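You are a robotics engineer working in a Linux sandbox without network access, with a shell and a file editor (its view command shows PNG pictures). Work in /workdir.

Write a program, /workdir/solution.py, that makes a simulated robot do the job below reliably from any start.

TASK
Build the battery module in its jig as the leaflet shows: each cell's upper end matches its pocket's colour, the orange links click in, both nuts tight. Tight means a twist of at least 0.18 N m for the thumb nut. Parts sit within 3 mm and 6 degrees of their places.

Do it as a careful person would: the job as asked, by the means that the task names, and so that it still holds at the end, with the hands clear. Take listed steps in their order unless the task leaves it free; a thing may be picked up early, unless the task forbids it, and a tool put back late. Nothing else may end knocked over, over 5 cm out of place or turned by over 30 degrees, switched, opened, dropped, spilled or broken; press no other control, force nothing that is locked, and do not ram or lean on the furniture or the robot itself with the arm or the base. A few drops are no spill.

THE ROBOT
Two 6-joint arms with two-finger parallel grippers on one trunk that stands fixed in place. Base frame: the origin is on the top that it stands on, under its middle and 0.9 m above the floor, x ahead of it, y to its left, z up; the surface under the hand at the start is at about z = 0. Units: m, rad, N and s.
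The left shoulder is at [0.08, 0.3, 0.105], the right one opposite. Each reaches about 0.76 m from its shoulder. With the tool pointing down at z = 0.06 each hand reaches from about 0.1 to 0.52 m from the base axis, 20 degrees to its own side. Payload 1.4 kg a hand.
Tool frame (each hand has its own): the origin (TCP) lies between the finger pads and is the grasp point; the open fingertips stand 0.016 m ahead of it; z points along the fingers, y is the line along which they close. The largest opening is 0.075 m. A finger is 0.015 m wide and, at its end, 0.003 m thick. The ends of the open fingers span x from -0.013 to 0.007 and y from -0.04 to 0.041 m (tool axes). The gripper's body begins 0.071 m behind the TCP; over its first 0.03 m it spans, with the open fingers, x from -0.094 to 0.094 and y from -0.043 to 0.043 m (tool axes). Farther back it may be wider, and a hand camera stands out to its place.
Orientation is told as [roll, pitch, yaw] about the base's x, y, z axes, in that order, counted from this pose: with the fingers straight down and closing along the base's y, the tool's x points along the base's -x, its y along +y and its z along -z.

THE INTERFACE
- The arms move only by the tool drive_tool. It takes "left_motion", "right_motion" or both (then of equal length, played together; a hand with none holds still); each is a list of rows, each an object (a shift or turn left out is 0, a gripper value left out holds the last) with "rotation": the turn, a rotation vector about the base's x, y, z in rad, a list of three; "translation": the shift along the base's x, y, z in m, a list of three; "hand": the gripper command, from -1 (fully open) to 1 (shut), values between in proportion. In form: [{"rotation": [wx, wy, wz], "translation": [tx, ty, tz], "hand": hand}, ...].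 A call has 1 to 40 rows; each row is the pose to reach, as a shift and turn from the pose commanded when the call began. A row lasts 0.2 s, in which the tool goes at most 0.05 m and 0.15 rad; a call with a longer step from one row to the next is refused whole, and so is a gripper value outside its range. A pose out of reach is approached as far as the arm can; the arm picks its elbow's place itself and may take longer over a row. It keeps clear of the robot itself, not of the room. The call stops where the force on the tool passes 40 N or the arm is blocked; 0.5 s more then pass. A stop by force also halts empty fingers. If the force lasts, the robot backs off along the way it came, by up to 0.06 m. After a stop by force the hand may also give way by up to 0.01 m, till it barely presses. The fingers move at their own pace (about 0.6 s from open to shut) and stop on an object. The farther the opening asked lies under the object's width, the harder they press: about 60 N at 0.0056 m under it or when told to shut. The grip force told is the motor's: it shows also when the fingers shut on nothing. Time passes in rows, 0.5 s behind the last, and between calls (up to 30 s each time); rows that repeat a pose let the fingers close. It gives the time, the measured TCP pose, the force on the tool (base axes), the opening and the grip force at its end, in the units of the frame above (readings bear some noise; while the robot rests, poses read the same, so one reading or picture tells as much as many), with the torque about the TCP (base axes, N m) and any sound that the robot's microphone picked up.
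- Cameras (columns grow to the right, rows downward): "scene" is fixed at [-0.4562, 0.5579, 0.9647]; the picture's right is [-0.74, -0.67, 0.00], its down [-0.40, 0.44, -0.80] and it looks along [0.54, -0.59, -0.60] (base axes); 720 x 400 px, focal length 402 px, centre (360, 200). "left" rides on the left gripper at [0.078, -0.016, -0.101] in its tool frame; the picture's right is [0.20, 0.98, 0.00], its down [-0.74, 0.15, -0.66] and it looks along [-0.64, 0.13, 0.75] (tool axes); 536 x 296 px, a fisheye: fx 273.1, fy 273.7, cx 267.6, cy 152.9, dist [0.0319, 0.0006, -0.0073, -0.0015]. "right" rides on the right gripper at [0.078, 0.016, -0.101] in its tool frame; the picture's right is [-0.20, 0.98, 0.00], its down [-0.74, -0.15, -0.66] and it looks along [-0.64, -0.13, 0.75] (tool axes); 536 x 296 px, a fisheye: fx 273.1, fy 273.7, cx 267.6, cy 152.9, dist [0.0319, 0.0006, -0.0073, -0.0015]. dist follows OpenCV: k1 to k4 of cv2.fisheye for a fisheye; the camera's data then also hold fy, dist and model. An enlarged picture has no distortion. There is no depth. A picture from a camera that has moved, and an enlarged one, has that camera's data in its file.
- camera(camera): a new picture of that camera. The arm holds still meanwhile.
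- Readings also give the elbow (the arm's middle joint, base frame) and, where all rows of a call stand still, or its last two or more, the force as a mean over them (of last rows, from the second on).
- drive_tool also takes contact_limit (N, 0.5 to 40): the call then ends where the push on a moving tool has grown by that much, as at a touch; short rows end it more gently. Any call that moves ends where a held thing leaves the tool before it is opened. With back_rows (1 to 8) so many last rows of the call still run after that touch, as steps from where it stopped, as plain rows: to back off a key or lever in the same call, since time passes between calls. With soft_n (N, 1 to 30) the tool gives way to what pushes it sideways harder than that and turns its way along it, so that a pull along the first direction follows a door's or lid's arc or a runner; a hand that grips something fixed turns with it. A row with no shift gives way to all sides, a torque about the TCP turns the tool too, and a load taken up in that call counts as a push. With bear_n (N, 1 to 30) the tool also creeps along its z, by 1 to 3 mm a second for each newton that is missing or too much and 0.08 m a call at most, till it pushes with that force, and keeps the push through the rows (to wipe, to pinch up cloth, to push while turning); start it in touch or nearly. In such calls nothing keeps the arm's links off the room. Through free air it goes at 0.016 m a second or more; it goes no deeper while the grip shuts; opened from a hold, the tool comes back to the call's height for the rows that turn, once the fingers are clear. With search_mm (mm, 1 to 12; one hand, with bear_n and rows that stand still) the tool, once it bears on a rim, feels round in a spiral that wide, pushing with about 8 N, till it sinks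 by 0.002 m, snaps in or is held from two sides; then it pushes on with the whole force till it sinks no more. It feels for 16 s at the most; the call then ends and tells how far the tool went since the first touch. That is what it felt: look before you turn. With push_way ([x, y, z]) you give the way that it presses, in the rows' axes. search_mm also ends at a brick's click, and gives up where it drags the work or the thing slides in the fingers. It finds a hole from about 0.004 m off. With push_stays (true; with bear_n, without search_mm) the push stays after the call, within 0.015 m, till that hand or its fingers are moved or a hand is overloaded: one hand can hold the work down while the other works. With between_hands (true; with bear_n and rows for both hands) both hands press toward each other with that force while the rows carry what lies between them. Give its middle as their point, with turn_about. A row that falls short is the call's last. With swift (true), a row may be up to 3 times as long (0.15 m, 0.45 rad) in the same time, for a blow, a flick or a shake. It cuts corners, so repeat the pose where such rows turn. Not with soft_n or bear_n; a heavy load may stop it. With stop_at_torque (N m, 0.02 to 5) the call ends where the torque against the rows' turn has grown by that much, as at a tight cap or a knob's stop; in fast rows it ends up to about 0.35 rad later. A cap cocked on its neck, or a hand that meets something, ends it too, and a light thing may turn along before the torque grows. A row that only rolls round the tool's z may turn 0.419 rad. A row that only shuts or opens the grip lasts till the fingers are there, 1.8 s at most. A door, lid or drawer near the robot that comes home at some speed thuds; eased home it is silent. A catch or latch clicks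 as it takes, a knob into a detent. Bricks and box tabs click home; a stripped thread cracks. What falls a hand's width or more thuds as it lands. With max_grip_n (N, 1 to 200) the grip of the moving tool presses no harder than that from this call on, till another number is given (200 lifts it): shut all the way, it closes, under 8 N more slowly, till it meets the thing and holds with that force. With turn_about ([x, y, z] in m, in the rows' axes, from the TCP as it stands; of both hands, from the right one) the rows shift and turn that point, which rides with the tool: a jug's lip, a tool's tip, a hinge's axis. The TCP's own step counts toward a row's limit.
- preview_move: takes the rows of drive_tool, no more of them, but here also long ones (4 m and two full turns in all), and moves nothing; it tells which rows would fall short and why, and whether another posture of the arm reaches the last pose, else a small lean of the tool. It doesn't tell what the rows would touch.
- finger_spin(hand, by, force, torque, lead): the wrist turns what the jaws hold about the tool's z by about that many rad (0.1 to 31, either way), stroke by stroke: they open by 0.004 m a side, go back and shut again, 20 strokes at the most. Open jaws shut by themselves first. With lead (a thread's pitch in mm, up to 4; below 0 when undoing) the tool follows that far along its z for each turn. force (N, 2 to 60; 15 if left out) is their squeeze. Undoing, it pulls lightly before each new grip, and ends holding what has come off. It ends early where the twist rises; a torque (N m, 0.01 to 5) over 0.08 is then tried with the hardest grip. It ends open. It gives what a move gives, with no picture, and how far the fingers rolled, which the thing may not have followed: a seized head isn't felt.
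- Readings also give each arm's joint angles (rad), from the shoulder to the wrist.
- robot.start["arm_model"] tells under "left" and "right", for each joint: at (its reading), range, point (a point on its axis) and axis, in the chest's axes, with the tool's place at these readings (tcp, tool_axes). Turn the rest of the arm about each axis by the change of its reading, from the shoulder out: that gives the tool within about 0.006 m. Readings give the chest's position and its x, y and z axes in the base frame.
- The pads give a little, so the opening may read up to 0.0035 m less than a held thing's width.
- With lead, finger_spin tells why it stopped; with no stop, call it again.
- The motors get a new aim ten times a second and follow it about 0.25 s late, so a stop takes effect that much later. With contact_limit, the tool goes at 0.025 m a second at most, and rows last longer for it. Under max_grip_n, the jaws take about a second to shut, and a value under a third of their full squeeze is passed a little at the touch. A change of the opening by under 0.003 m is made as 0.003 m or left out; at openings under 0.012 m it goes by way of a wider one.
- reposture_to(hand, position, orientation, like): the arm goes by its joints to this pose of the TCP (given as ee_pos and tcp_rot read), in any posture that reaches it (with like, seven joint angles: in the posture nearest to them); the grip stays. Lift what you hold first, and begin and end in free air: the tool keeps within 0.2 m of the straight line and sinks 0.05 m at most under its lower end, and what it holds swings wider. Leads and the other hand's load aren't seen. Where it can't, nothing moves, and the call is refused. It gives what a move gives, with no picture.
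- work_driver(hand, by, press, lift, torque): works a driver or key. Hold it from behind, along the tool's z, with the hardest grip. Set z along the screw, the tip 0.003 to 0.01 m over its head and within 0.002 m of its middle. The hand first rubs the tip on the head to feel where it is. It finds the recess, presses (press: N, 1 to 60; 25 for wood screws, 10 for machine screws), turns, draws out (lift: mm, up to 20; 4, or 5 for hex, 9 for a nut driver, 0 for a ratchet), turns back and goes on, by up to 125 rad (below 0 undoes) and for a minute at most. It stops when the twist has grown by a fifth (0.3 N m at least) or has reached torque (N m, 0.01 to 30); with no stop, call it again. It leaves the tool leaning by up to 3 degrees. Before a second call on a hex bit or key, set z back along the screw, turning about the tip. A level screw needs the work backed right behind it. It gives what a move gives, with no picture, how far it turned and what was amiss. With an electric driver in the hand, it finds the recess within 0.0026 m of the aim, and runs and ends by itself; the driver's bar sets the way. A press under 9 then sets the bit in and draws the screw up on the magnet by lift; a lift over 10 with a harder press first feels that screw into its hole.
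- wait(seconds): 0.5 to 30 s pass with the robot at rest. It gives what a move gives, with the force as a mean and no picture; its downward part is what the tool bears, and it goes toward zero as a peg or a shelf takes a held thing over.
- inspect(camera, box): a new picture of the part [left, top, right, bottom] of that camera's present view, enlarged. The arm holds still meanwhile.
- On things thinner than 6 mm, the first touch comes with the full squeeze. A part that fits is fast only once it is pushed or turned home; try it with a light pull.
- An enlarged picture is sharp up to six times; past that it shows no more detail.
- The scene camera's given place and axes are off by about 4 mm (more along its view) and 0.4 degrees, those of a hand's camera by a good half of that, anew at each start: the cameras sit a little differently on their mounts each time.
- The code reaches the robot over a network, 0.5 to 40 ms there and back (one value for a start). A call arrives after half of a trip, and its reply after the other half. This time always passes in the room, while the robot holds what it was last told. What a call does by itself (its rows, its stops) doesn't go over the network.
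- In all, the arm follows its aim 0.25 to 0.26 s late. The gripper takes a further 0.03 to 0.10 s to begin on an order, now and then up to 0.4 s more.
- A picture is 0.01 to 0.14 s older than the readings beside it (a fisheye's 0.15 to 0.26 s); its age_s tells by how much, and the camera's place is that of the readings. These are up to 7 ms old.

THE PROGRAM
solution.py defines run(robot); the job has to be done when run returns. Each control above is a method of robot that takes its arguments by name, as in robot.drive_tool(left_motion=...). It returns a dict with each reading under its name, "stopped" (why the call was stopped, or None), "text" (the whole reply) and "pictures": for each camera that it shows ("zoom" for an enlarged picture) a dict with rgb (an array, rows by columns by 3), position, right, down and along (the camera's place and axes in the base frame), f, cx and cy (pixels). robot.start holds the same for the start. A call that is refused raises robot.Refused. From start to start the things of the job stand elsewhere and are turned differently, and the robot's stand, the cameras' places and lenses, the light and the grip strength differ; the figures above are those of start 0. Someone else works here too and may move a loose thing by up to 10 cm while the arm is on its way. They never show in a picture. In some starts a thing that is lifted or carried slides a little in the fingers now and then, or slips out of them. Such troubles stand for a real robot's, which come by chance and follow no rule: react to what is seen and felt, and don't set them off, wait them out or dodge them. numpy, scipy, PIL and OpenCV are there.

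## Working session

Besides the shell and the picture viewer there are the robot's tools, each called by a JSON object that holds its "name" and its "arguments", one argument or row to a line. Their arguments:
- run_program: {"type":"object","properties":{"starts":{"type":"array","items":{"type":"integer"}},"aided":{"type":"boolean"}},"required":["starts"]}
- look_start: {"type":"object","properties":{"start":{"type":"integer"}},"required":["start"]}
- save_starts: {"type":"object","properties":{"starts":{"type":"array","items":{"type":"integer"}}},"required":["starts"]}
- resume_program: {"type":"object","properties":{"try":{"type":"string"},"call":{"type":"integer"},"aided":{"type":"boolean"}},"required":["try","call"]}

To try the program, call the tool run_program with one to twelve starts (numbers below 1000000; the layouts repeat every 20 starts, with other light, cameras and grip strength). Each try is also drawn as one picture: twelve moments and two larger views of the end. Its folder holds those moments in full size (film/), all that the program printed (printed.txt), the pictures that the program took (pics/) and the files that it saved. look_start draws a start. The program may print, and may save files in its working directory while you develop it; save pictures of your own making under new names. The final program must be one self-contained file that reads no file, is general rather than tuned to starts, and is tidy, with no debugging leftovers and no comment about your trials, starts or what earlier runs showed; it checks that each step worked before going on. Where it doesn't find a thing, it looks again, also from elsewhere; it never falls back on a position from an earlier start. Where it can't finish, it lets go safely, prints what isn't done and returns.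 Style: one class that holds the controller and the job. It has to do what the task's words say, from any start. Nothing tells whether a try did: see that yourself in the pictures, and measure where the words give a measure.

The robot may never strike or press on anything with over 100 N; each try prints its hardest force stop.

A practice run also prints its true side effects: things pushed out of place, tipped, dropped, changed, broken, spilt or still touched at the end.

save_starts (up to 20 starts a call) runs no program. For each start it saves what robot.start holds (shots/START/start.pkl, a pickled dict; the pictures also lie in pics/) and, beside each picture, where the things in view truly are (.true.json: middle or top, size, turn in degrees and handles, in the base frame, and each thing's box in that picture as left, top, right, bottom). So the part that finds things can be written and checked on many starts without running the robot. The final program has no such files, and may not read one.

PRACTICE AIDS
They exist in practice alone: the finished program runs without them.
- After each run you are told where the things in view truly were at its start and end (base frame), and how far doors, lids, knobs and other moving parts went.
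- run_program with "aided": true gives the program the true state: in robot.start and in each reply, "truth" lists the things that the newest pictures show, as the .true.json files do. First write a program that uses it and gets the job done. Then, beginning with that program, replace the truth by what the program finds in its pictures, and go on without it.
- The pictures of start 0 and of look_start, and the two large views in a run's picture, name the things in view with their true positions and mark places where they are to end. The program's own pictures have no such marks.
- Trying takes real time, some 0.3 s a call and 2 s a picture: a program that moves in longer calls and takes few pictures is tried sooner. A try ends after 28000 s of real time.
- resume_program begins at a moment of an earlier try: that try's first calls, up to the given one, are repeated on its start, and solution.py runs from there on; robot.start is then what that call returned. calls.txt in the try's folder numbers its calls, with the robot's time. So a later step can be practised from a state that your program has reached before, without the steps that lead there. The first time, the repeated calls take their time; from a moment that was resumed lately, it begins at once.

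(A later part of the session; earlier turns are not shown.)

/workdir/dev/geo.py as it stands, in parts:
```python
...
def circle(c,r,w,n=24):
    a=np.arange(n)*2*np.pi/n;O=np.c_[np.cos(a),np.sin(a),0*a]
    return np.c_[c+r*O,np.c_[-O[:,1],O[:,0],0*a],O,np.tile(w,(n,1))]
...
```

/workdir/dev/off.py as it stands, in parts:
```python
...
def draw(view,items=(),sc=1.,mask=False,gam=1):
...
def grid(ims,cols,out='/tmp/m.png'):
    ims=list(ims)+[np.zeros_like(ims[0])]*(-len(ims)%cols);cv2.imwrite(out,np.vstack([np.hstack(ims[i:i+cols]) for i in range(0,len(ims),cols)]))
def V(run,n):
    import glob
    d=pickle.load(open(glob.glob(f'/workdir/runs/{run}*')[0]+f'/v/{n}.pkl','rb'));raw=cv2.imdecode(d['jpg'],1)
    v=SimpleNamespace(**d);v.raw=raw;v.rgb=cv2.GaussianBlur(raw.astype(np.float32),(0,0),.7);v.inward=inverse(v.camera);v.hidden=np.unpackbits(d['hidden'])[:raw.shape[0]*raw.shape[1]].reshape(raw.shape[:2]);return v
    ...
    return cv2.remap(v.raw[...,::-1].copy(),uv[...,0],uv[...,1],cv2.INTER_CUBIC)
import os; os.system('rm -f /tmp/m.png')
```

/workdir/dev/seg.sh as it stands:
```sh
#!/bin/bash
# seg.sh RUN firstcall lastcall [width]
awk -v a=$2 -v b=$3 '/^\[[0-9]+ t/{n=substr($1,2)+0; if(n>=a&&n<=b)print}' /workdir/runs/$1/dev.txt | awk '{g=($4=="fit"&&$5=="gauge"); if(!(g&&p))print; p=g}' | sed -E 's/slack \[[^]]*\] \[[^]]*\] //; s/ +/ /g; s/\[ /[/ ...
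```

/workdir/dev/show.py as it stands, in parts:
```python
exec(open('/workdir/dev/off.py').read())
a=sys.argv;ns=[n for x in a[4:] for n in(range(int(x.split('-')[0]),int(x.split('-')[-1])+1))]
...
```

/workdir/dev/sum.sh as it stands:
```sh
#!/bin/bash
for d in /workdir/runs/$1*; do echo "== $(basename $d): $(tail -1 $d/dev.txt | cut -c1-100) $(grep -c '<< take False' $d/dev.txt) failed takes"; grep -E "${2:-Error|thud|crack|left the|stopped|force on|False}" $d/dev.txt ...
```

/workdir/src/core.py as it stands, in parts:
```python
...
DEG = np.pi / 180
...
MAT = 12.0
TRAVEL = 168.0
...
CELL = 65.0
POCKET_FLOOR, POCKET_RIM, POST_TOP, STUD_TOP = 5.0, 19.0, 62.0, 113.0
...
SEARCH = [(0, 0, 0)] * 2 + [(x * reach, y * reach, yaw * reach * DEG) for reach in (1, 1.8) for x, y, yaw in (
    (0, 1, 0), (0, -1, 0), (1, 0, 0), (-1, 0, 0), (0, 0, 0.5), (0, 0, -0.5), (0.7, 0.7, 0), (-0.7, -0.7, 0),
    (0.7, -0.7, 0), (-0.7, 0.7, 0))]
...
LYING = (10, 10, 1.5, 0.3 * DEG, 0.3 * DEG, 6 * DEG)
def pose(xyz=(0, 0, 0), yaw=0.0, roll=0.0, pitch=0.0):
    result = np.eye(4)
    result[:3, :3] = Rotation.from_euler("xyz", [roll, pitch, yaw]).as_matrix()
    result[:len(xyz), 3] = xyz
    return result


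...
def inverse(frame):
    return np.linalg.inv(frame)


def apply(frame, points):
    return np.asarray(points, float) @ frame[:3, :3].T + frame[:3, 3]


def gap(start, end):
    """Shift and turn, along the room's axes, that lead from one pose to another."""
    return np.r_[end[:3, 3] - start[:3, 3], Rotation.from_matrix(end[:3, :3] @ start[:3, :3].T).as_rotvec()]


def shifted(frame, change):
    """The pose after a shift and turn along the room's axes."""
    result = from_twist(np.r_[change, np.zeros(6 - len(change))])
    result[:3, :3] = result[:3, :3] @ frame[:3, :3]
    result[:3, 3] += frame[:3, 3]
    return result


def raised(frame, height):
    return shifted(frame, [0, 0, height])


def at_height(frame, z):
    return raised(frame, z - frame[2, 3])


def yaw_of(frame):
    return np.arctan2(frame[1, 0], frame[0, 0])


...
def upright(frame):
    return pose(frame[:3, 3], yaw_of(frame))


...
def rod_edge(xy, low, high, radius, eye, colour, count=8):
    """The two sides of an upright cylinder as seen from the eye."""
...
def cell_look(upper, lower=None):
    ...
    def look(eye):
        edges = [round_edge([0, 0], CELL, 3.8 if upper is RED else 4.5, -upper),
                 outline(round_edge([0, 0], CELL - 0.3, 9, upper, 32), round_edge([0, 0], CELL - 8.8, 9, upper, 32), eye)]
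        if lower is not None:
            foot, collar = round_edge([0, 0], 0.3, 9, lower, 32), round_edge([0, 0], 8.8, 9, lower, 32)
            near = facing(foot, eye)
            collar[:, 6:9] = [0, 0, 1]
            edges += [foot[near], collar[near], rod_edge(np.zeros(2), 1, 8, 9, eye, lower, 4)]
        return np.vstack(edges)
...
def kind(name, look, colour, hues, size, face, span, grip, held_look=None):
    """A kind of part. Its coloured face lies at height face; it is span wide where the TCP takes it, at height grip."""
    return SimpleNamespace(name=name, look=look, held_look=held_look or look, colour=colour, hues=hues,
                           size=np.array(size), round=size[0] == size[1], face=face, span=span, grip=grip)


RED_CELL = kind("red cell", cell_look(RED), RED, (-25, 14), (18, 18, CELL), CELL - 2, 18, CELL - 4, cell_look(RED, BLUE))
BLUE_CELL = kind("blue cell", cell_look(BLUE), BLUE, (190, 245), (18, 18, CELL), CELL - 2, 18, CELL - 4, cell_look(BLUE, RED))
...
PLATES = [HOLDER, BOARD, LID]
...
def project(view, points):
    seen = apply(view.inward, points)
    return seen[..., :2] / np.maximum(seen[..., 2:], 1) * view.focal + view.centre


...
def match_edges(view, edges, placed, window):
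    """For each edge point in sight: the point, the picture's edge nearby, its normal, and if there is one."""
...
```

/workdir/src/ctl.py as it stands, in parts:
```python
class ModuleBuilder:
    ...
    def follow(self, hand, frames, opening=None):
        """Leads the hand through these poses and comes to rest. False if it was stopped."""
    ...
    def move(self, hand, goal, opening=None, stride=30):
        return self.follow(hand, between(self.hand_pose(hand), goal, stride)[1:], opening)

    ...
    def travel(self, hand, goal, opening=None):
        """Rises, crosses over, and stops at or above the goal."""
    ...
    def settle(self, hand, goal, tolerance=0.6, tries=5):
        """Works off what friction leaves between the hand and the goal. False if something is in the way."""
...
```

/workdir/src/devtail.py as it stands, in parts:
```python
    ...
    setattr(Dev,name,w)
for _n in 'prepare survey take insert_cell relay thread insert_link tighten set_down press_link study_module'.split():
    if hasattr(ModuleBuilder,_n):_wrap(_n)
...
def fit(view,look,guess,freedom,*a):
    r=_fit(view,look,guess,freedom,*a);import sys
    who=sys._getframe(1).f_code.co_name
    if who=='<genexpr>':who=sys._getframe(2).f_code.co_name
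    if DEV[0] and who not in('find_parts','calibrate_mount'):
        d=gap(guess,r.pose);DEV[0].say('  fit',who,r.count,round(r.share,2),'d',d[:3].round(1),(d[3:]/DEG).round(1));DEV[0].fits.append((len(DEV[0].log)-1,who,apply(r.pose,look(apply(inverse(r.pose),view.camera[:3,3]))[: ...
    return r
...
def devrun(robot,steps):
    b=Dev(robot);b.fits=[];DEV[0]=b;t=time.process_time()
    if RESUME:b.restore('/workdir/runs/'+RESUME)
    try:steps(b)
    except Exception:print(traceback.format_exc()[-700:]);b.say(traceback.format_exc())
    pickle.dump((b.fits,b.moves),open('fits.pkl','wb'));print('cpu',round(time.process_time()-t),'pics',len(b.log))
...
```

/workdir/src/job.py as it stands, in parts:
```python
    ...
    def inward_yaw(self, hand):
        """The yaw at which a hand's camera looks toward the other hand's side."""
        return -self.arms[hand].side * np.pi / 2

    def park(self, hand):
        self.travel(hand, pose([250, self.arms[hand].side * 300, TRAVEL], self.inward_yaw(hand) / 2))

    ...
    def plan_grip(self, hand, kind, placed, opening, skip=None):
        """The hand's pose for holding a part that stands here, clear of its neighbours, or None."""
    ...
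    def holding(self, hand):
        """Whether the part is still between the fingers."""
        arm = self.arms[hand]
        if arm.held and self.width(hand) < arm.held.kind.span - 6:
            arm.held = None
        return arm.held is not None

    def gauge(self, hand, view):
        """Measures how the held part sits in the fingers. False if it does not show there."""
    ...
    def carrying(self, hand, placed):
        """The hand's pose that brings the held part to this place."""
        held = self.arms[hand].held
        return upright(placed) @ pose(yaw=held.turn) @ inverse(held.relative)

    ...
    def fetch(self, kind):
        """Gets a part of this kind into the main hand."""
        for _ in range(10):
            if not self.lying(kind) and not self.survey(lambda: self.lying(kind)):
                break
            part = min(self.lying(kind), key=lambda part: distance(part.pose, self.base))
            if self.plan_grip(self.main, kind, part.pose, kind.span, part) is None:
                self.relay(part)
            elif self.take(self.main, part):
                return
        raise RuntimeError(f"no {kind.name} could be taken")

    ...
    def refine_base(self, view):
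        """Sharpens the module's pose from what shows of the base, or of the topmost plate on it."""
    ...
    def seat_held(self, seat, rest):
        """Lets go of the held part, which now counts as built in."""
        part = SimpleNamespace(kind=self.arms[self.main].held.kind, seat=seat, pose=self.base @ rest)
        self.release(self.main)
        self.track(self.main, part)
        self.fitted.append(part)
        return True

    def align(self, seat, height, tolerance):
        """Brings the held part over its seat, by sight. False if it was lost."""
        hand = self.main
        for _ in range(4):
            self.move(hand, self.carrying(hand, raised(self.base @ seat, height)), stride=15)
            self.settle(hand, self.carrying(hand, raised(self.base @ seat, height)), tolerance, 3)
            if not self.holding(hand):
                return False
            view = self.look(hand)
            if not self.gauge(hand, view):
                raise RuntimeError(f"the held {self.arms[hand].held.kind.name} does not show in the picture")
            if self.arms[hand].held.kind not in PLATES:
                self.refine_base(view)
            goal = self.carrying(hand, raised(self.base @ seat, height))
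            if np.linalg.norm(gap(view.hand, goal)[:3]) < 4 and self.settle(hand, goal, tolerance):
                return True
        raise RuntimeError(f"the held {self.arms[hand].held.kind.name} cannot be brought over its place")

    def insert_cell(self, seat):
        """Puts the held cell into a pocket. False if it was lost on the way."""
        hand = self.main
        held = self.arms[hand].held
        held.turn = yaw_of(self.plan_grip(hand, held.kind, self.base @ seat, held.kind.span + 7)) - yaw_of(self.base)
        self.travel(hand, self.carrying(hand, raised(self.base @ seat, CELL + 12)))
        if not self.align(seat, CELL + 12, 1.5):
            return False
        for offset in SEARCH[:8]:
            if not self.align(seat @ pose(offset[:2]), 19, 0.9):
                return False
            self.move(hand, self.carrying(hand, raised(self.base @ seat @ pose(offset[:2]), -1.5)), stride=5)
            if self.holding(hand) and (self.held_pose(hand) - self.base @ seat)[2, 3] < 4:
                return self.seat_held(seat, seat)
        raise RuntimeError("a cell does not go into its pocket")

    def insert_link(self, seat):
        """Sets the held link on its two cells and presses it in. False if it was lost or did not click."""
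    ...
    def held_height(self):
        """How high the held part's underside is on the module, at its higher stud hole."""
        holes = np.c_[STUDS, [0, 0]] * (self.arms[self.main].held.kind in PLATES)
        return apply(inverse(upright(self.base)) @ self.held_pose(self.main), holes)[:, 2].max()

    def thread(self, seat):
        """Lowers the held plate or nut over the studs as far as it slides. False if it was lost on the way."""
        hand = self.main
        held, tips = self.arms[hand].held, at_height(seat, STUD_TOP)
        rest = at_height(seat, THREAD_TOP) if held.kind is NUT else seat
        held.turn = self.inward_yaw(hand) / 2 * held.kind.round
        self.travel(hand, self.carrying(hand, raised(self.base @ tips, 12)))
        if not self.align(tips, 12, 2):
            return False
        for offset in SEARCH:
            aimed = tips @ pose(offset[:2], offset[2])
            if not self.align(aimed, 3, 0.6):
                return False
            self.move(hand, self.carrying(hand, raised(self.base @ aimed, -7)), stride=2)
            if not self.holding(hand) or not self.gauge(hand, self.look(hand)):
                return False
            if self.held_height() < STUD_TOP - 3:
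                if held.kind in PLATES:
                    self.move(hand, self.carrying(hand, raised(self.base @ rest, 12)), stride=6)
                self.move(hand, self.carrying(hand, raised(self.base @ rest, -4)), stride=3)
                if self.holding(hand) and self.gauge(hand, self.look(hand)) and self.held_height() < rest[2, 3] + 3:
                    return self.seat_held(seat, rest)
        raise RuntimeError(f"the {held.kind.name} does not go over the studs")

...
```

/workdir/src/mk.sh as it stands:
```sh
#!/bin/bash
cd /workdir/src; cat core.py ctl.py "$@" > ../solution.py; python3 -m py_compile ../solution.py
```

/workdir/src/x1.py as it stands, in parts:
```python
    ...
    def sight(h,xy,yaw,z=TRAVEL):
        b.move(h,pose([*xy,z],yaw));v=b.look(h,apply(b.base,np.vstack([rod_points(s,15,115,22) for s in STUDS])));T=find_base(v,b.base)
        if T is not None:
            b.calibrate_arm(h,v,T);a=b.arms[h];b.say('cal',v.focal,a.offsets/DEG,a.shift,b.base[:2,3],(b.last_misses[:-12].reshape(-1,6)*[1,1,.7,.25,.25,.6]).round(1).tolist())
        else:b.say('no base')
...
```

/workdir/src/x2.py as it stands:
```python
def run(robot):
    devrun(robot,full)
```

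View /tmp/m.png

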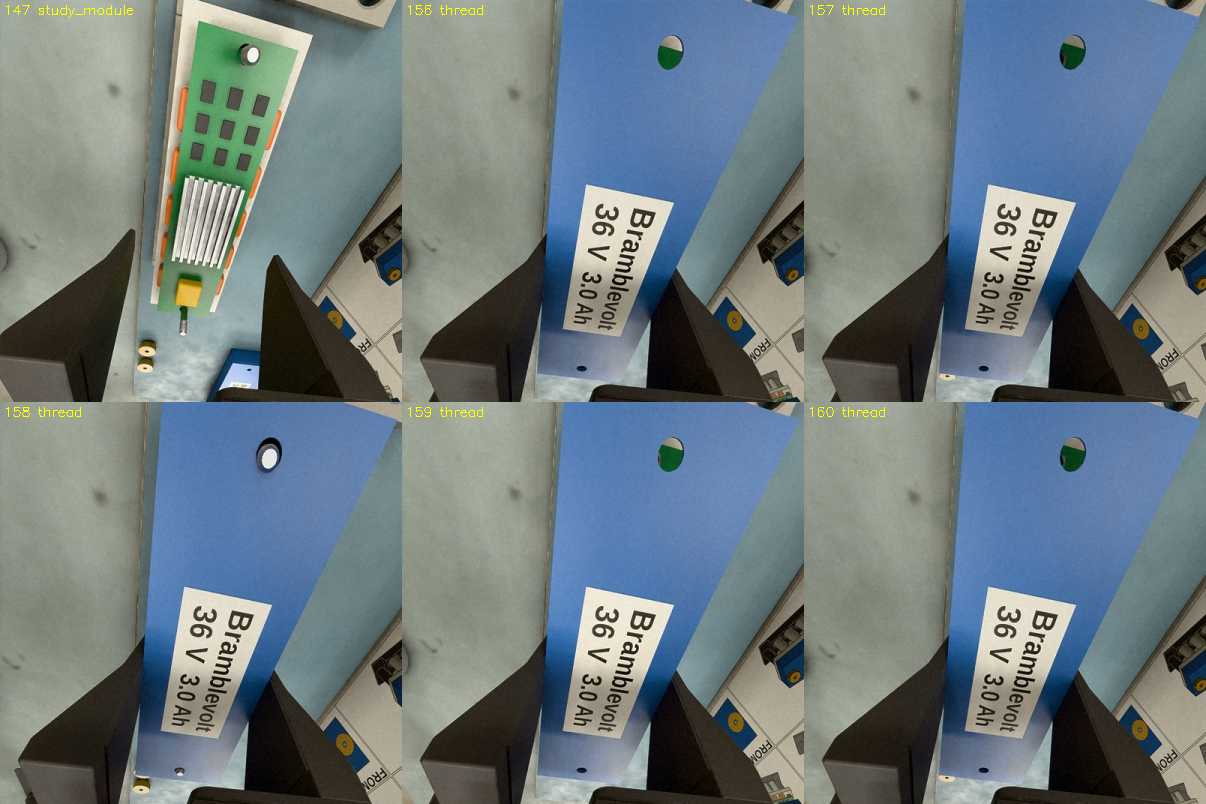

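```bash
cd /workdir/src; cat > /tmp/sub.py <<'E'
def sub(f,a,b,n=1):
    f='/workdir/src/'+f;s=open(f).read();assert s.count(a)==n,(f,a,s.count(a));open(f,'w').write(s.replace(a,b))
def swap(f,name,new):
    import re
    f='/workdir/src/'+f;s=open(f).read();m=re.search(r'^( *)def '+name+r'\(',s,re.M);i=m.start();ind=m[1]
    e=re.compile(r'\n\n+(?= {0,%d}\S)'%len(ind)).search(s,i);j=e.start()+1 if e else len(s)
    open(f,'w').write(s[:i]+new.lstrip('\n')+s[j:])
E
python3 - <<'E'
exec(open('/tmp/sub.py').read())
sub('core.py',"edges += [foot[near], collar[near], rod_edge(np.zeros(2), 1, 8, 9, eye, lower, 4)]","edges += [foot[near], collar[near]]")
sub('job.py',"pose([250, self.arms[hand].side * 300, TRAVEL], self.inward_yaw(hand) / 2)","pose([250, self.arms[hand].side * 320, TRAVEL], self.inward_yaw(hand) / 2)")
sub('job.py',"""            if self.plan_grip(self.main, kind, part.pose, kind.span, part) is None:""","""            if (self.arms[self.main].side * part.pose[1, 3] < -100
                    or self.plan_grip(self.main, kind, part.pose, kind.span, part) is None):""")
swap('job.py','align','''
    def align(self, seat, height, tolerance):
        """Brings the held part over its seat, by sight. False if it was lost."""
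        hand = self.main
        held = self.arms[hand].held
        for _ in range(4):
            self.move(hand, self.carrying(hand, raised(self.base @ seat, height)), stride=15)
            self.settle(hand, self.carrying(hand, raised(self.base @ seat, height)), tolerance, 3)
            if not self.holding(hand):
                return False
            view = self.look(hand)
            among_cells = seat[2, 3] + height < POCKET_FLOOR + CELL
            if not among_cells and not self.gauge(hand, view):
                raise RuntimeError(f"the held {held.kind.name} does not show in the picture")
            if held.kind not in PLATES:
                self.refine_base(view)
            goal = self.carrying(hand, raised(self.base @ seat, height))
            if np.linalg.norm(gap(view.hand, goal)[:3]) < 4 and self.settle(hand, goal, tolerance):
                return True
        raise RuntimeError(f"the held {held.kind.name} cannot be brought over its place")

    def lower(self, place):
        """Lowers the held part to a place on the module, with a light wiggle if it catches. True if it gets there."""
        hand = self.main
        self.move(hand, self.carrying(hand, raised(self.base @ place, -3)), stride=3)
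        if self.holding(hand) and self.held_height() > place[2, 3] + 2.5:
            goal = self.carrying(hand, self.base @ at_height(place, self.held_height() - 5))
            self.follow(hand, [shifted(goal, [2.2 * np.cos(turn), 2.2 * np.sin(turn), 0, 0, 0, DEG * np.sin(1.5 * turn)])
                               for turn in np.linspace(0, 4 * np.pi, 24)] + [goal])
            if self.held_height() < (self.base @ place)[2, 3] + goal[2, 3] - self.carrying(hand, self.base @ place)[2, 3] - self.base[2, 3] + 3:
                self.move(hand, self.carrying(hand, raised(self.base @ place, -3)), stride=3)
        return self.holding(hand) and self.held_height() < place[2, 3] + 2.5
''')
sub('job.py','''            goal = self.carrying(hand, self.base @ at_height(place, self.held_height() - 5))
''','''            caught = self.held_height()
            goal = self.carrying(hand, self.base @ at_height(place, caught - 5))
''')
sub('job.py','''            if self.held_height() < (self.base @ place)[2, 3] + goal[2, 3] - self.carrying(hand, self.base @ place)[2, 3] - self.base[2, 3] + 3:
''','''            if self.held_height() < caught - 2:
''')
swap('job.py','insert_cell','''
    def insert_cell(self, seat):
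        """Puts the held cell into a pocket. False if it was lost on the way."""
        hand = self.main
        held = self.arms[hand].held
        held.turn = yaw_of(self.plan_grip(hand, held.kind, self.base @ seat, held.kind.span + 7)) - yaw_of(self.base)
        self.travel(hand, self.carrying(hand, raised(self.base @ seat, CELL + 12)))
        for offset in SEARCH[:8]:
            aimed = seat @ pose(offset[:2])
            if not self.align(aimed, CELL + 12, 1.5) or not self.align(aimed, 19, 0.9):
                return False
            if self.lower(aimed):
                return self.seat_held(seat, seat)
            if not self.holding(hand):
                return False
        raise RuntimeError("a cell does not go into its pocket")
''')
sub('job.py','''                self.move(hand, self.carrying(hand, raised(self.base @ rest, -4)), stride=3)
                if self.holding(hand) and self.gauge(hand, self.look(hand)) and self.held_height() < rest[2, 3] + 3:
''','''                if self.lower(rest) and self.gauge(hand, self.look(hand)) and self.held_height() < rest[2, 3] + 3:
''')
sub('devtail.py',"print(traceback.format_exc()[-700:])","print(traceback.format_exc().strip().split('\\n')[-1][:150])")
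E
./mk.sh job.py devtail.py x2.py; sed -n '/def align/,/def insert_link/p' job.py | grep -c def
```

```text
4
```

{"name": "run_program", "arguments": {
  "starts": [1,3,4,5,6,7],
  "aided": true
}}

```text
start 1: the program ran to its end; ended at 935 s after 714 calls; force stops 0; side effects: none; picture: runs/024_start1/film.png
truly, at the start (base frame, m): module cell middle [0.284, 0.401, 0.045], turned -90.0 degrees; module cell middle [0.284, 0.329, 0.045], turned -90.0 degrees; module cell middle [0.284, 0.365, 0.045], turned -90.0 degrees; module cell middle [0.284, 0.293, 0.045], turned -90.0 degrees; module cell middle [0.284, 0.257, 0.045], turned -90.0 degrees; module cell middle [0.328, 0.401, 0.045], turned -90.0 degrees; module cell middle [0.328, 0.329, 0.045], turned -90.0 degrees; module cell middle [0.328, 0.365, 0.045], turned -90.0 degrees; module cell middle [0.328, 0.293, 0.045], turned -90.0 degrees; module cell middle [0.328, 0.257, 0.045], turned -90.0 degrees; upper cell holder middle [0.356, 0.127, 0.018], turned -90.0 degrees; protection board middle [0.386, 0.329, 0.023], turned -90.0 degrees; module lid middle [0.382, -0.214, 0.026], turned -90.0 degrees; cell link middle [0.286, -0.132, 0.019], turned -90.0 degrees; cell link middle [0.286, -0.17, 0.019], turned -90.0 degrees; cell link middle [0.286, -0.208, 0.019], turned -90.0 degrees
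truly, at the end (base frame, m): module cell middle [0.272, 0.155, 0.05], turned -88.0 degrees; module cell middle [0.272, 0.071, 0.05], turned -120.0 degrees; module cell middle [0.272, 0.099, 0.05], turned -47.0 degrees; module cell middle [0.239, 0.155, 0.05], turned -89.0 degrees; module cell middle [0.239, 0.071, 0.05], turned -116.0 degrees; module cell middle [0.272, 0.127, 0.05], turned -90.0 degrees; module cell middle [0.239, 0.183, 0.05], turned -89.0 degrees; module cell middle [0.273, 0.183, 0.05], turned -90.0 degrees; module cell middle [0.24, 0.127, 0.05], turned -88.0 degrees; module cell middle [0.239, 0.099, 0.05], turned -7.0 degrees; upper cell holder middle [0.256, 0.128, 0.08], turned -90.0 degrees; protection board middle [0.256, 0.127, 0.097], turned -91.0 degrees; module lid middle [0.256, 0.126, 0.1], turned -91.0 degrees; thumb nut middle [0.263, -0.052, 0.019], turned -151.0 degrees; thumb nut middle [0.224, -0.184, 0.019], turned -90.0 degrees; battery kit board middle [0.314, 0.054, 0.014], turned -90.0 degrees
RuntimeError: the left hand does not get where it is sent
cpu 29 pics 171

start 3: the program ran to its end; ended at 922 s after 693 calls; force stops 0; side effects: module lid is still touched; picture: runs/024_start3/film.png
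truly, at the start (base frame, m): module cell middle [0.284, 0.401, 0.045], turned -90.0 degrees; module cell middle [0.284, 0.329, 0.045], turned -90.0 degrees; module cell middle [0.284, 0.365, 0.045], turned -90.0 degrees; module cell middle [0.284, 0.293, 0.045], turned -90.0 degrees; module cell middle [0.284, 0.257, 0.045], turned -90.0 degrees; module cell middle [0.328, 0.401, 0.045], turned -90.0 degrees; module cell middle [0.328, 0.329, 0.045], turned -90.0 degrees; module cell middle [0.328, 0.365, 0.045], turned -90.0 degrees; module cell middle [0.328, 0.293, 0.045], turned -90.0 degrees; module cell middle [0.328, 0.257, 0.045], turned -90.0 degrees; upper cell holder middle [0.356, 0.127, 0.018], turned -90.0 degrees; protection board middle [0.386, 0.329, 0.023], turned -90.0 degrees; module lid middle [0.382, -0.214, 0.026], turned -90.0 degrees; cell link middle [0.286, -0.132, 0.019], turned -90.0 degrees; cell link middle [0.286, -0.17, 0.019], turned -90.0 degrees; cell link middle [0.286, -0.208, 0.019], turned -90.0 degrees
truly, at the end (base frame, m): module cell middle [0.273, 0.155, 0.05], turned -89.0 degrees; module cell middle [0.273, 0.071, 0.05], turned -121.0 degrees; module cell middle [0.272, 0.1, 0.05], turned -49.0 degrees; module cell middle [0.239, 0.155, 0.05], turned -93.0 degrees; module cell middle [0.239, 0.071, 0.05], turned -78.0 degrees; module cell middle [0.273, 0.183, 0.05], turned -92.0 degrees; module cell middle [0.239, 0.184, 0.05], turned -93.0 degrees; module cell middle [0.273, 0.127, 0.05], turned -90.0 degrees; module cell middle [0.24, 0.127, 0.05], turned -87.0 degrees; module cell middle [0.24, 0.099, 0.05], turned -72.0 degrees; upper cell holder middle [0.256, 0.128, 0.08], turned -90.0 degrees; protection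 board middle [0.256, 0.128, 0.097], turned -90.0 degrees; module lid middle [0.357, -0.015, 0.175], turned -150.0 degrees; cell link middle [0.256, 0.072, 0.089], turned -89.0 degrees; cell link middle [0.256, 0.1, 0.089], turned -90.0 degrees; cell link middle [0.256, 0.128, 0.089], turned -89.0 degrees
RuntimeError: the right hand does not get where it is sent
cpu 26 pics 156

start 4: the program ran to its end; ended at 1317 s after 914 calls; force stops 0; side effects: module nut is still touched; picture: runs/024_start4/film.png
truly, at the start (base frame, m): module cell middle [0.284, 0.401, 0.045], turned -90.0 degrees; module cell middle [0.284, 0.329, 0.045], turned -90.0 degrees; module cell middle [0.284, 0.365, 0.045], turned -90.0 degrees; module cell middle [0.284, 0.293, 0.045], turned -90.0 degrees; module cell middle [0.284, 0.257, 0.045], turned -90.0 degrees; module cell middle [0.328, 0.401, 0.045], turned -90.0 degrees; module cell middle [0.328, 0.329, 0.045], turned -90.0 degrees; module cell middle [0.328, 0.365, 0.045], turned -90.0 degrees; module cell middle [0.328, 0.293, 0.045], turned -90.0 degrees; module cell middle [0.328, 0.257, 0.045], turned -90.0 degrees; upper cell holder middle [0.356, 0.127, 0.018], turned -90.0 degrees; protection board middle [0.386, 0.329, 0.023], turned -90.0 degrees; module lid middle [0.382, -0.214, 0.026], turned -90.0 degrees; cell link middle [0.286, -0.132, 0.019], turned -90.0 degrees; cell link middle [0.286, -0.17, 0.019], turned -90.0 degrees; cell link middle [0.286, -0.208, 0.019], turned -90.0 degrees
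truly, at the end (base frame, m): module cell middle [0.273, 0.155, 0.05], turned -88.0 degrees; module cell middle [0.273, 0.072, 0.05], turned -120.0 degrees; module cell middle [0.273, 0.1, 0.05], turned -46.0 degrees; module cell middle [0.24, 0.155, 0.05], turned -88.0 degrees; module cell middle [0.24, 0.072, 0.05], turned -83.0 degrees; module cell middle [0.273, 0.183, 0.05], turned -86.0 degrees; module cell middle [0.24, 0.183, 0.05], turned -90.0 degrees; module cell middle [0.273, 0.127, 0.05], turned -89.0 degrees; module cell middle [0.24, 0.127, 0.05], turned -86.0 degrees; module cell middle [0.24, 0.1, 0.05], turned -75.0 degrees; upper cell holder middle [0.255, 0.127, 0.08], turned -90.0 degrees; protection board middle [0.255, 0.127, 0.097], turned -90.0 degrees; module lid middle [0.255, 0.127, 0.099], turned -90.0 degrees; thumb nut middle [0.255, 0.045, 0.119], turned -94.0 degrees; thumb nut middle [0.255, 0.209, 0.145], turned -64.0 degrees; lower cell holder middle [0.256, 0.127, 0.069], turned -90.0 degrees
RuntimeError: the held thumb nut does not show in the picture
cpu 32 pics 188

start 5: the program ran to its end; ended at 902 s after 720 calls; force stops 0; side effects: module link is still touched; picture: runs/024_start5/film.png
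truly, at the start (base frame, m): module cell middle [0.284, 0.401, 0.045], turned -90.0 degrees; module cell middle [0.284, 0.329, 0.045], turned -90.0 degrees; module cell middle [0.284, 0.365, 0.045], turned -90.0 degrees; module cell middle [0.284, 0.293, 0.045], turned -90.0 degrees; module cell middle [0.284, 0.257, 0.045], turned -90.0 degrees; module cell middle [0.328, 0.401, 0.045], turned -90.0 degrees; module cell middle [0.328, 0.329, 0.045], turned -90.0 degrees; module cell middle [0.328, 0.365, 0.045], turned -90.0 degrees; module cell middle [0.328, 0.293, 0.045], turned -90.0 degrees; module cell middle [0.328, 0.257, 0.045], turned -90.0 degrees; upper cell holder middle [0.356, 0.127, 0.018], turned -90.0 degrees; protection board middle [0.386, 0.329, 0.023], turned -90.0 degrees; module lid middle [0.382, -0.214, 0.026], turned -90.0 degrees; cell link middle [0.286, -0.132, 0.019], turned -90.0 degrees; cell link middle [0.286, -0.17, 0.019], turned -90.0 degrees; cell link middle [0.286, -0.208, 0.019], turned -90.0 degrees
truly, at the end (base frame, m): module cell middle [0.272, 0.099, 0.05], turned -40.0 degrees; module cell middle [0.24, 0.155, 0.05], turned -89.0 degrees; module cell middle [0.272, 0.155, 0.05], turned -91.0 degrees; module cell middle [0.239, 0.099, 0.05], turned -74.0 degrees; module cell middle [0.239, 0.071, 0.05], turned -85.0 degrees; module cell middle [0.273, 0.127, 0.05], turned -92.0 degrees; module cell middle [0.239, 0.127, 0.05], turned -88.0 degrees; module cell middle [0.273, 0.071, 0.05], turned -119.0 degrees; module cell middle [0.24, 0.183, 0.05], turned 140.0 degrees; module cell middle [0.273, 0.183, 0.05], turned -84.0 degrees; upper cell holder middle [0.256, 0.127, 0.08], turned -90.0 degrees; protection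 board middle [0.386, 0.329, 0.023], turned -90.0 degrees; module lid middle [0.382, -0.214, 0.026], turned -90.0 degrees; cell link middle [0.256, 0.071, 0.089], turned -89.0 degrees; cell link middle [0.256, 0.099, 0.089], turned -89.0 degrees; cell link middle [0.256, 0.127, 0.089], turned -89.0 degrees
RuntimeError: the link cannot be set down
cpu 35 pics 195

start 6: the program ran to its end; ended at 1008 s after 760 calls; force stops 0; side effects: none; picture: runs/024_start6/film.png
truly, at the start (base frame, m): module cell middle [0.284, 0.401, 0.045], turned -90.0 degrees; module cell middle [0.284, 0.329, 0.045], turned -90.0 degrees; module cell middle [0.284, 0.365, 0.045], turned -90.0 degrees; module cell middle [0.284, 0.293, 0.045], turned -90.0 degrees; module cell middle [0.284, 0.257, 0.045], turned -90.0 degrees; module cell middle [0.328, 0.401, 0.045], turned -90.0 degrees; module cell middle [0.328, 0.329, 0.045], turned -90.0 degrees; module cell middle [0.328, 0.365, 0.045], turned -90.0 degrees; module cell middle [0.328, 0.293, 0.045], turned -90.0 degrees; module cell middle [0.328, 0.257, 0.045], turned -90.0 degrees; upper cell holder middle [0.356, 0.127, 0.018], turned -90.0 degrees; protection board middle [0.386, 0.329, 0.023], turned -90.0 degrees; module lid middle [0.382, -0.214, 0.026], turned -90.0 degrees; cell link middle [0.286, -0.132, 0.019], turned -90.0 degrees; cell link middle [0.286, -0.17, 0.019], turned -90.0 degrees; cell link middle [0.286, -0.208, 0.019], turned -90.0 degrees
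truly, at the end (base frame, m): module cell middle [0.272, 0.1, 0.05], turned -46.0 degrees; module cell middle [0.272, 0.071, 0.05], turned -122.0 degrees; module cell middle [0.239, 0.183, 0.05], turned -93.0 degrees; module cell middle [0.239, 0.155, 0.05], turned -92.0 degrees; module cell middle [0.272, 0.155, 0.05], turned -64.0 degrees; module cell middle [0.272, 0.183, 0.05], turned -93.0 degrees; module cell middle [0.239, 0.127, 0.05], turned -94.0 degrees; module cell middle [0.272, 0.127, 0.05], turned -95.0 degrees; module cell middle [0.239, 0.072, 0.05], turned -53.0 degrees; module cell middle [0.239, 0.1, 0.05], turned -72.0 degrees; upper cell holder middle [0.256, 0.128, 0.08], turned -90.0 degrees; protection board middle [0.256, 0.128, 0.097], turned -90.0 degrees; module lid middle [0.256, 0.127, 0.1], turned -90.0 degrees; thumb nut middle [0.259, -0.054, 0.019], turned -151.0 degrees; thumb nut middle [0.224, -0.184, 0.019], turned -90.0 degrees; battery kit board middle [0.314, 0.054, 0.014], turned -90.0 degrees
RuntimeError: the left hand does not get where it is sent
cpu 31 pics 178

start 7: the program ran to its end; ended at 1526 s after 1012 calls; force stops 0; side effects: none; picture: runs/024_start7/film.png
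truly, at the start (base frame, m): module cell middle [0.284, 0.401, 0.045], turned -90.0 degrees; module cell middle [0.284, 0.329, 0.045], turned -90.0 degrees; module cell middle [0.284, 0.365, 0.045], turned -90.0 degrees; module cell middle [0.284, 0.293, 0.045], turned -90.0 degrees; module cell middle [0.284, 0.257, 0.045], turned -90.0 degrees; module cell middle [0.328, 0.401, 0.045], turned -90.0 degrees; module cell middle [0.328, 0.329, 0.045], turned -90.0 degrees; module cell middle [0.328, 0.365, 0.045], turned -90.0 degrees; module cell middle [0.328, 0.293, 0.045], turned -90.0 degrees; module cell middle [0.328, 0.257, 0.045], turned -90.0 degrees; upper cell holder middle [0.356, 0.127, 0.018], turned -90.0 degrees; protection board middle [0.386, 0.329, 0.023], turned -90.0 degrees; module lid middle [0.382, -0.214, 0.026], turned -90.0 degrees; cell link middle [0.286, -0.132, 0.019], turned -90.0 degrees; cell link middle [0.286, -0.17, 0.019], turned -90.0 degrees; cell link middle [0.286, -0.208, 0.019], turned -90.0 degrees
truly, at the end (base frame, m): module cell middle [0.272, 0.155, 0.05], turned -89.0 degrees; module cell middle [0.272, 0.071, 0.05], turned -120.0 degrees; module cell middle [0.272, 0.099, 0.05], turned -45.0 degrees; module cell middle [0.239, 0.155, 0.05], turned -91.0 degrees; module cell middle [0.239, 0.071, 0.05], turned -90.0 degrees; module cell middle [0.272, 0.183, 0.05], turned -89.0 degrees; module cell middle [0.239, 0.183, 0.05], turned -89.0 degrees; module cell middle [0.273, 0.127, 0.05], turned -90.0 degrees; module cell middle [0.239, 0.127, 0.05], turned -90.0 degrees; module cell middle [0.239, 0.099, 0.05], turned 4.0 degrees; upper cell holder middle [0.255, 0.127, 0.08], turned -90.0 degrees; protection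 board middle [0.255, 0.128, 0.097], turned -90.0 degrees; module lid middle [0.256, 0.127, 0.099], turned -90.0 degrees; thumb nut middle [0.256, 0.045, 0.119], turned 175.0 degrees; thumb nut middle [0.256, 0.209, 0.119], turned -176.0 degrees; wheel hub bearing middle [0.32, -0.47, 0.041], slid to 0.0 (shut 0.0, open 0.007)
truly, parts that move: wheel hub bearing slides from 0 (shut) to 7 (open) mm: 0 at the start, 0 to 0 on the way, 0 at the end
done
cpu 35 pics 212
```

```bash
cd /workdir; dev/sum.sh 024
```

```text
== 024_start1:  3 failed takes
[188 t236 p54] << take False
[197 t245 p57] << take False
[280 t345 p79] << take False
 raise RuntimeError(f"the {hand} hand does not get where it is sent")
RuntimeError: the left hand does not get where it is sent
== 024_start3:  1 failed takes
[355 t448 p95] << take False
[457 t594 p110] << press_link False
[457 t594 p110] << insert_link False
 raise RuntimeError(f"the {hand} hand does not get where it is sent")
RuntimeError: the right hand does not get where it is sent
== 024_start4:  0 failed takes
[835 t1206 p179] l 4 [260.1 37.7 132.] [-0.8 -5.4 -29.3] F [0.4, 0.4, -0.1] ('tz', 0.01) w 0.0 0.1 stopped in row 3 (left hand): the held thing left the tool; the commanded pose is now the measured on
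 raise RuntimeError(f"the held {held.kind.name} does not show in the picture")
RuntimeError: the held thumb nut does not show in the picture
== 024_start5:  17 failed takes
[87 t118 p33] << take False
[123 t157 p43] << take False
[131 t165 p46] << take False
[164 t209 p55] << take False
[172 t216 p58] << take False
[181 t225 p61] << take False
[213 t263 p71] << take False
[253 t310 p81] << take False
[288 t350 p89] << take False
[295 t357 p92] << take False
[303 t365 p95] << take False
[332 t398 p103] << take False
== 024_start6:  3 failed takes
[72 t104 p31] << take False
[102 t140 p39] << take False
[319 t406 p90] << take False
 raise RuntimeError(f"the {hand} hand does not get where it is sent")
RuntimeError: the left hand does not get where it is sent
== 024_start7: [1012 t1526 p212]     l 10 [249.9 320.9 169.4] [ -0.1   0.2 -45. ] slack [ 0.1 -0.9 -1.4] [-0.1 -0.2 1 failed takes
[843 t1190 p182] << take False
```

```bash
cd /workdir; dev/seg.sh 024_start1 705 714 260; echo; dev/seg.sh 024_start6 752 755 260; echo; dev/seg.sh 024_start3 682 690 260; echo;  dev/seg.sh 024_start4 826 842 200
```

```text
705 p171 r 7 [270.6 -48.5 30.4] [0.3 -0.4 29.8] F [0.2, 2.1, 0.2] w 24.2 29.5 
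706 p171 r 2 [270.3 -48.5 30.1] [0.4 -0.1 29.7] F [-0.6, -0.6, 0.9] w 32.2 0.0 
707 p171 r 6 [270.3 -48.5 58.1] [0.2 0.4 29.8] F [-0.2, 0.6, -0.9] w 32.2 0.0 
707 p171 << set_down 
708 p171 r 5 [270.8 -48.7 118.1] [0.1 0.5 29.8] F [0.5, 0.0, -0.1] w 32.2 0.0 
709 p171 r 14 [251.6 -319.3 169.] [-0.2 -0.2 45.2] F [0.6, 1.0, -0.2] w 32.2 0.0 
709 p171 << relay 
709 p171 >> take left thumb nut
710 p171 l 17 [279.8 -60.6 120.1] [-2.3 -4.5 -31.5] F [-4.0, 6.2, -3.0] w 74.9 0.1 
711 p171 l 3 [279.7 -61.2 118.6] [-2. -4.7 -31.6] F [2.0, -0.7, 0.4] w 74.9 0.1 
712 p171 l 3 [279.7 -61.1 118.6] [-2. -4.7 -31.6] F [0.9, 0.1, 1.2] w 74.9 0.0 
713 p171 l 3 [279.2 -60.5 117.9] [-1.9 -4.5 -31.6] F [1.5, -1.5, 0.8] w 74.9 0.1 
714 p171 l 3 [279.1 -60.5 117.9] [-1.9 -4.5 -31.6] F [1.7, -0.6, 0.2] w 74.9 0.1 
714 p171 Traceback (most recent call last):

752 p178 r 2 [259.7 -59.3 28.6] [-0. 0.3 29.8] F [0.0, -0.9, -0.1] w 32.3 0.0 
753 p178 r 6 [260. -59.3 56.4] [-0.2 0.7 29.8] F [-1.4, -0.8, -0.3] w 32.3 0.0 
753 p178 << set_down 
754 p178 r 4 [260. -58.7 114.2] [-0.2 0.8 29.9] F [-2.6, -4.6, -3.2] w 32.3 0.1 
755 p178 r 14 [251.4 -319.4 167.6] [-0.2 0.4 44.8] F [0.3, 1.2, -0.3] w 32.3 0.1 
755 p178 << relay 
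755 p178 >> take left thumb nut

682 p155 r 5 [373.3 -216. 36.6] [-0.7 -0.4 90.] F [-0.6, 0.8, 1.1] w 75.0 0.1 
683 p155 r 2 [370.3 -218.3 31.] [-0.2 0.2 89.5] F [-0.5, -1.6, 0.7] w 75.0 0.1 
684 p156 fit track 135 0.87 d [-0.2 0.4 0.] [-0.1 0.1 -0.]
685 p156 r 2 [370.4 -217.8 30.6] [0.1 -0. 89.5] F [-2.2, -0.6, 1.5] w 75.0 0.1 
686 p156 r 2 [370.4 -217.7 30.] [0.1 -0.1 89.7] F [-0.5, 0.5, 1.6] w 59.1 29.2 {'max_grip_n': 30} 
687 p156 r 6 [367.3 -218.6 56.5] [0.9 0.4 89.8] F [0.4, -0.5, -0.6] w 59.1 29.5 
687 p156 << take True
687 p156 >> set_down right
688 p156 r 3 [363.9 -219.8 62.8] [1.9 0.6 89.9] F [-1.1, -0.5, -1.7] w 59.1 29.2 
689 p156 r 14 [344.3 -17.1 185.2] [-11.3 -17.2 36.] F [-0.3, -0.1, -0.5] w 59.1 29.4 
690 p156 r 11 [340.4 -22. 169.8] [-9.4 -13.9 34.4] F [-2.3, -1.1, -3.1] w 59.1 29.7 ['right hand out of reach, approached as far as the arm can: row 3 (row 3: joint 4 at its end (1 is at the shoulder); short by 0.014 m and 0.052 rad)']

826 p179 l 2 [241.7 50.1 133.3] [-0.1 0.1 59.9] F [0.2, 0.8, -0.4] ('tz', -0.02) w 39.4 0.0 
827 p179 l 2 [242.4 49.5 133.1] [-0.1 0.1 60.] F [-2.1, 0.5, -0.4] ('tz', 0.0) w 39.4 0.0 
828 p179 l 2 [242.8 49.6 132.8] [-0.2 -0.2 60.3] F [-1.4, 1.4, 0.4] ('tz', -0.02) w 24.2 20.7 {'max_grip_n': 25} 
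829 p179 l 12 [248.1 48.2 132.7] [-1. -1.1 -3.7] F [0.4, 1.0, -0.2] ('tz', 0.14) w 24.2 21.5 
830 p179 l 2 [248.1 48.3 132.8] [-1. -1.1 -3.7] F [1.0, 0.9, 0.4] ('tz', 0.11) w 23.8 43.1 {'max_grip_n': 48} 
831 p179 l 3 [248.2 47.8 132.7] [-1.3 -1.5 -7.1] F [1.6, -0.2, -0.4] ('tz', 0.27) w 23.8 43.3 
832 p179 l 4 [248.4 47.1 132.9] [-0.9 -1.4 -12.] F [-0.3, 0.5, 0.9] ('tz', 0.24) w 23.8 43.6 
833 p179 l 4 [249. 45.8 132.9] [-1. -2. -18.7] F [1.0, -0.5, 0.0] ('tz', 0.07) w 23.0 38.5 
834 p179 l 3 [249.7 45.1 132.9] [-1. -2.3 -23.6] F [0.0, 1.0, 0.9] ('tz', 0.14) w 22.2 43.7 
835 p179 l 4 [260.1 37.7 132.] [-0.8 -5.4 -29.3] F [0.4, 0.4, -0.1] ('tz', 0.01) w 0.0 0.1 stopped in row 3 (left hand): the held thing left the tool; the commanded pose is now the measured one ['stop
836 p179 l 4 [255.4 39.7 132.5] [-0.8 -3.5 -34.5] F [3.9, -3.7, 1.6] ('tz', 0.03) w 0.0 0.0 
837 p179 l 3 [254.6 39.1 132.4] [-0.3 -3.6 -39.6] F [1.8, -0.6, -0.2] ('tz', 0.06) w 0.0 0.1 
838 p179 l 3 [254.4 38.4 132.4] [0.1 -3.8 -44.5] F [0.8, 1.6, -1.6] ('tz', -0.02) w 0.0 0.2 
839 p179 l 3 [254.2 37.9 132.7] [0.3 -3.8 -49.3] F [2.0, -1.0, 0.7] ('tz', 0.04) w 0.0 0.2 
840 p179 l 3 [254. 37.5 132.5] [0.9 -3.7 -54.9] F [2.8, -0.3, -0.6] ('tz', 0.02) w 0.0 0.0 
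841 p179 l 3 [254.3 36.7 132.6] [1.2 -3.5 -59.7] F [1.1, -0.3, -0.2] ('tz', 0.01) w 0.0 0.1 
842 p179 l 3 [254.2 36.3 132.7] [1.8 -3.7 -65.1] F [3.3, -3.7, 0.8] ('tz', 0.02) w 0.0 0.1 
```

```bash
cd /workdir; for s in 1 3 5 6 7; do echo == $s; grep -v "fit gauge" runs/024_start$s/dev.txt | grep -B3 "take False" | grep "fit\|noticed" | sed -E 's/ +/ /g; s/\[ /[/g; s/ \]/]/g' | cut -c1-110; done
```

```text
== 1
[187 t235 p54] fit track 21 0.44 d [0.1 -0.8 -0.8] [-0. -0. -0.2]
[196 t244 p57] fit track 24 0.5 d [0.3 -1.7 -0.2] [-0. -0. 0.]
[279 t343 p79] fit track 23 0.48 d [0.3 -1.8 -0.3] [-0. -0. 0.]
== 3
[354 t447 p95] fit track 0 0.0 d [0. 0. 0.] [0. 0. 0.]
== 5
[86 t116 p33] fit track 22 0.46 d [-0.2 -2.3 -0.9] [-0. -0. 0.2]
[122 t155 p43] fit track 17 0.35 d [-0.6 -1.7 -0.9] [-0. 0. 0.8]
[130 t163 p46] fit track 21 0.44 d [0.4 -0.9 -1.] [0. 0. 1.9]
[163 t207 p55] fit track 14 0.29 d [0.3 -0.6 -0.7] [0. -0. -1.4]
[171 t215 p58] fit track 24 0.5 d [0.5 -1.8 -1.4] [-0. 0. 2.3]
[180 t223 p61] fit track 23 0.48 d [0.2 -1.6 -1.4] [0. 0. 1.1]
[212 t261 p71] fit track 24 0.5 d [-0.2 -1.1 -1.4] [0. 0. -0.3]
[252 t308 p81] fit track 23 0.48 d [-0.8 -2.2 -0.5] [-0. -0. -1.4]
[287 t348 p89] fit track 21 0.44 d [-1.4 -1.9 -0.2] [-0. -0. -0.4]
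[294 t355 p92] fit track 24 0.5 d [0.3 -1.1 -0.6] [-0. -0. 0.1]
[302 t363 p95] fit track 20 0.42 d [0. -0.8 -0.2] [-0. 0. -0.1]
[331 t397 p103] fit track 24 0.5 d [-1.1 -1.7 -0.4] [-0. -0. -1.]
[363 t434 p111] fit track 24 0.5 d [-0.9 -2.5 -0.2] [-0. -0. -0.5]
[370 t442 p114] fit track 24 0.5 d [0.5 -2.3 -0.9] [-0. -0. -1.6]
[377 t449 p117] fit track 18 0.38 d [-0. -1.5 -0.5] [-0. -0. -0.9]
[391 t469 p122] fit track 24 0.5 d [-0.1 -0.8 -0.8] [-0. -0. -1.4]
[455 t546 p139] noticed upp(362,48,-1)
[456 t546 p140] fit track 85 0.31 d [-0.3 3.8 0.8] [0. -0. -0.6]
== 6
[71 t102 p31] fit track 21 0.44 d [-0.8 -0.2 -0.4] [0. -0. -2.]
[101 t139 p39] fit track 24 0.5 d [0.1 -1.1 -0.4] [-0. -0. -1.6]
[318 t405 p90] fit track 23 0.48 d [0.5 -1. -0.7] [-0. 0. 2.1]
== 7
[842 t1188 p182] fit track 0 0.0 d [0. 0. 0.] [0. 0. 0.]
```

```bash
cd /workdir; cat >> dev/off.py <<'E'
def overlay(run,n,k,T,fr=LYING,half=(110,110),sc=2,look=None,ws=(10,6,3,2)):
    v=V(run,n) if isinstance(run,str) else run;look=look or k.look;f=fit(v,look,T,fr,ws)
    E=look(apply(inverse(f.pose),v.camera[:3,3]));P,q,nn,ok=match_edges(v,E,f.pose,2);u=project(v,apply(f.pose,P));miss=np.abs(((u-q)*nn).sum(1))
    c=(u.mean(0)*sc).astype(int);v.rgb=v.raw;im=draw(v,sc=sc)
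    for a,o,m in zip(u,ok,miss):cv2.circle(im,tuple(((a+.5)*sc).astype(int)),1,(0,255,0) if o and m<1.2 else (0,255,255),-1)
    im=cv2.copyMakeBorder(im,999,999,999,999,0);c+=999;im=im[c[1]-half[1]:c[1]+half[1],c[0]-half[0]:c[0]+half[0]].copy()
    cv2.putText(im,f'{n}: {f.count} {f.share:.2f}',(3,14),0,.45,(255,0,255),1);return im
E
python3 - <<'E'
exec(open('/workdir/dev/off.py').read())
ims=[]
for s,n,k in((1,53,BLUE_CELL),(1,78,BLUE_CELL),(5,32,RED_CELL),(5,42,RED_CELL),(5,54,RED_CELL),(5,80,BLUE_CELL),(5,116,BLUE_CELL),(6,30,RED_CELL),(6,89,BLUE_CELL),(5,31,RED_CELL)):
    v=V(f'024_start{s}',n);ims.append(overlay(v,n,k,at_height(upright(v.hand),MAT),sc=3,half=(120,130)))
grid(ims,5)
E
dev/seg.sh 024_start4 818 826 200; python3 - <<'E'
exec(open('/workdir/dev/off.py').read().replace("os.system('rm -f /tmp/m.png')",""))
ims=[]
for r,n in(('024_start4',177),('024_start4',178),('024_start4',187),('024_start5',139),('024_start5',193),('024_start5',194)):
    v=V(r,n);v.rgb=v.raw;ims.append(draw(v,sc=.75))
grid(ims,3,'/tmp/n.png')
E
```

```text
818 p178 l 2 [242.1 48.3 134.1] [-0.1 -0.1 60.] F [0.5, 0.1, -0.3] ('tz', 0.02) w 24.6 21.8 {'max_grip_n': 25} 
819 p178 l 12 [241.7 49.2 133.9] [-0.9 0.2 -4.2] F [-1.1, 1.1, -0.6] ('tz', 0.06) w 24.6 21.4 
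820 p178 l 12 [241.8 48.9 133.8] [-0.6 -0.6 -69.5] F [1.4, -1.5, 2.4] ('tz', 0.02) w 24.6 22.1 
821 p178 l 12 [241.6 47.9 134.] [0.1 -0.4 -134.] F [0.8, -1.2, 1.9] ('tz', 0.12) w 24.2 21.3 
822 p178 l 6 [241.8 48.3 134.2] [0.2 -0.1 -159.] F [0.3, -1.5, 0.7] ('tz', 0.12) w 24.2 21.4 
823 p178 l 2 [241.5 48.7 134.2] [0. -0.2 -159.3] F [-0.4, -1.1, 0.1] ('tz', 0.03) w 39.4 0.1 
824 p178 l 34 [241.4 50.2 133.4] [-0. 0.1 59.7] F [0.8, -0.4, 0.6] ('tz', 0.01) w 39.4 0.0 
825 p179 fit track 53 0.78 d [0.5 0.6 -0.6] [-0. 0. -0.1]
826 p179 l 2 [241.7 50.1 133.3] [-0.1 0.1 59.9] F [0.2, 0.8, -0.4] ('tz', -0.02) w 39.4 0.0 
```

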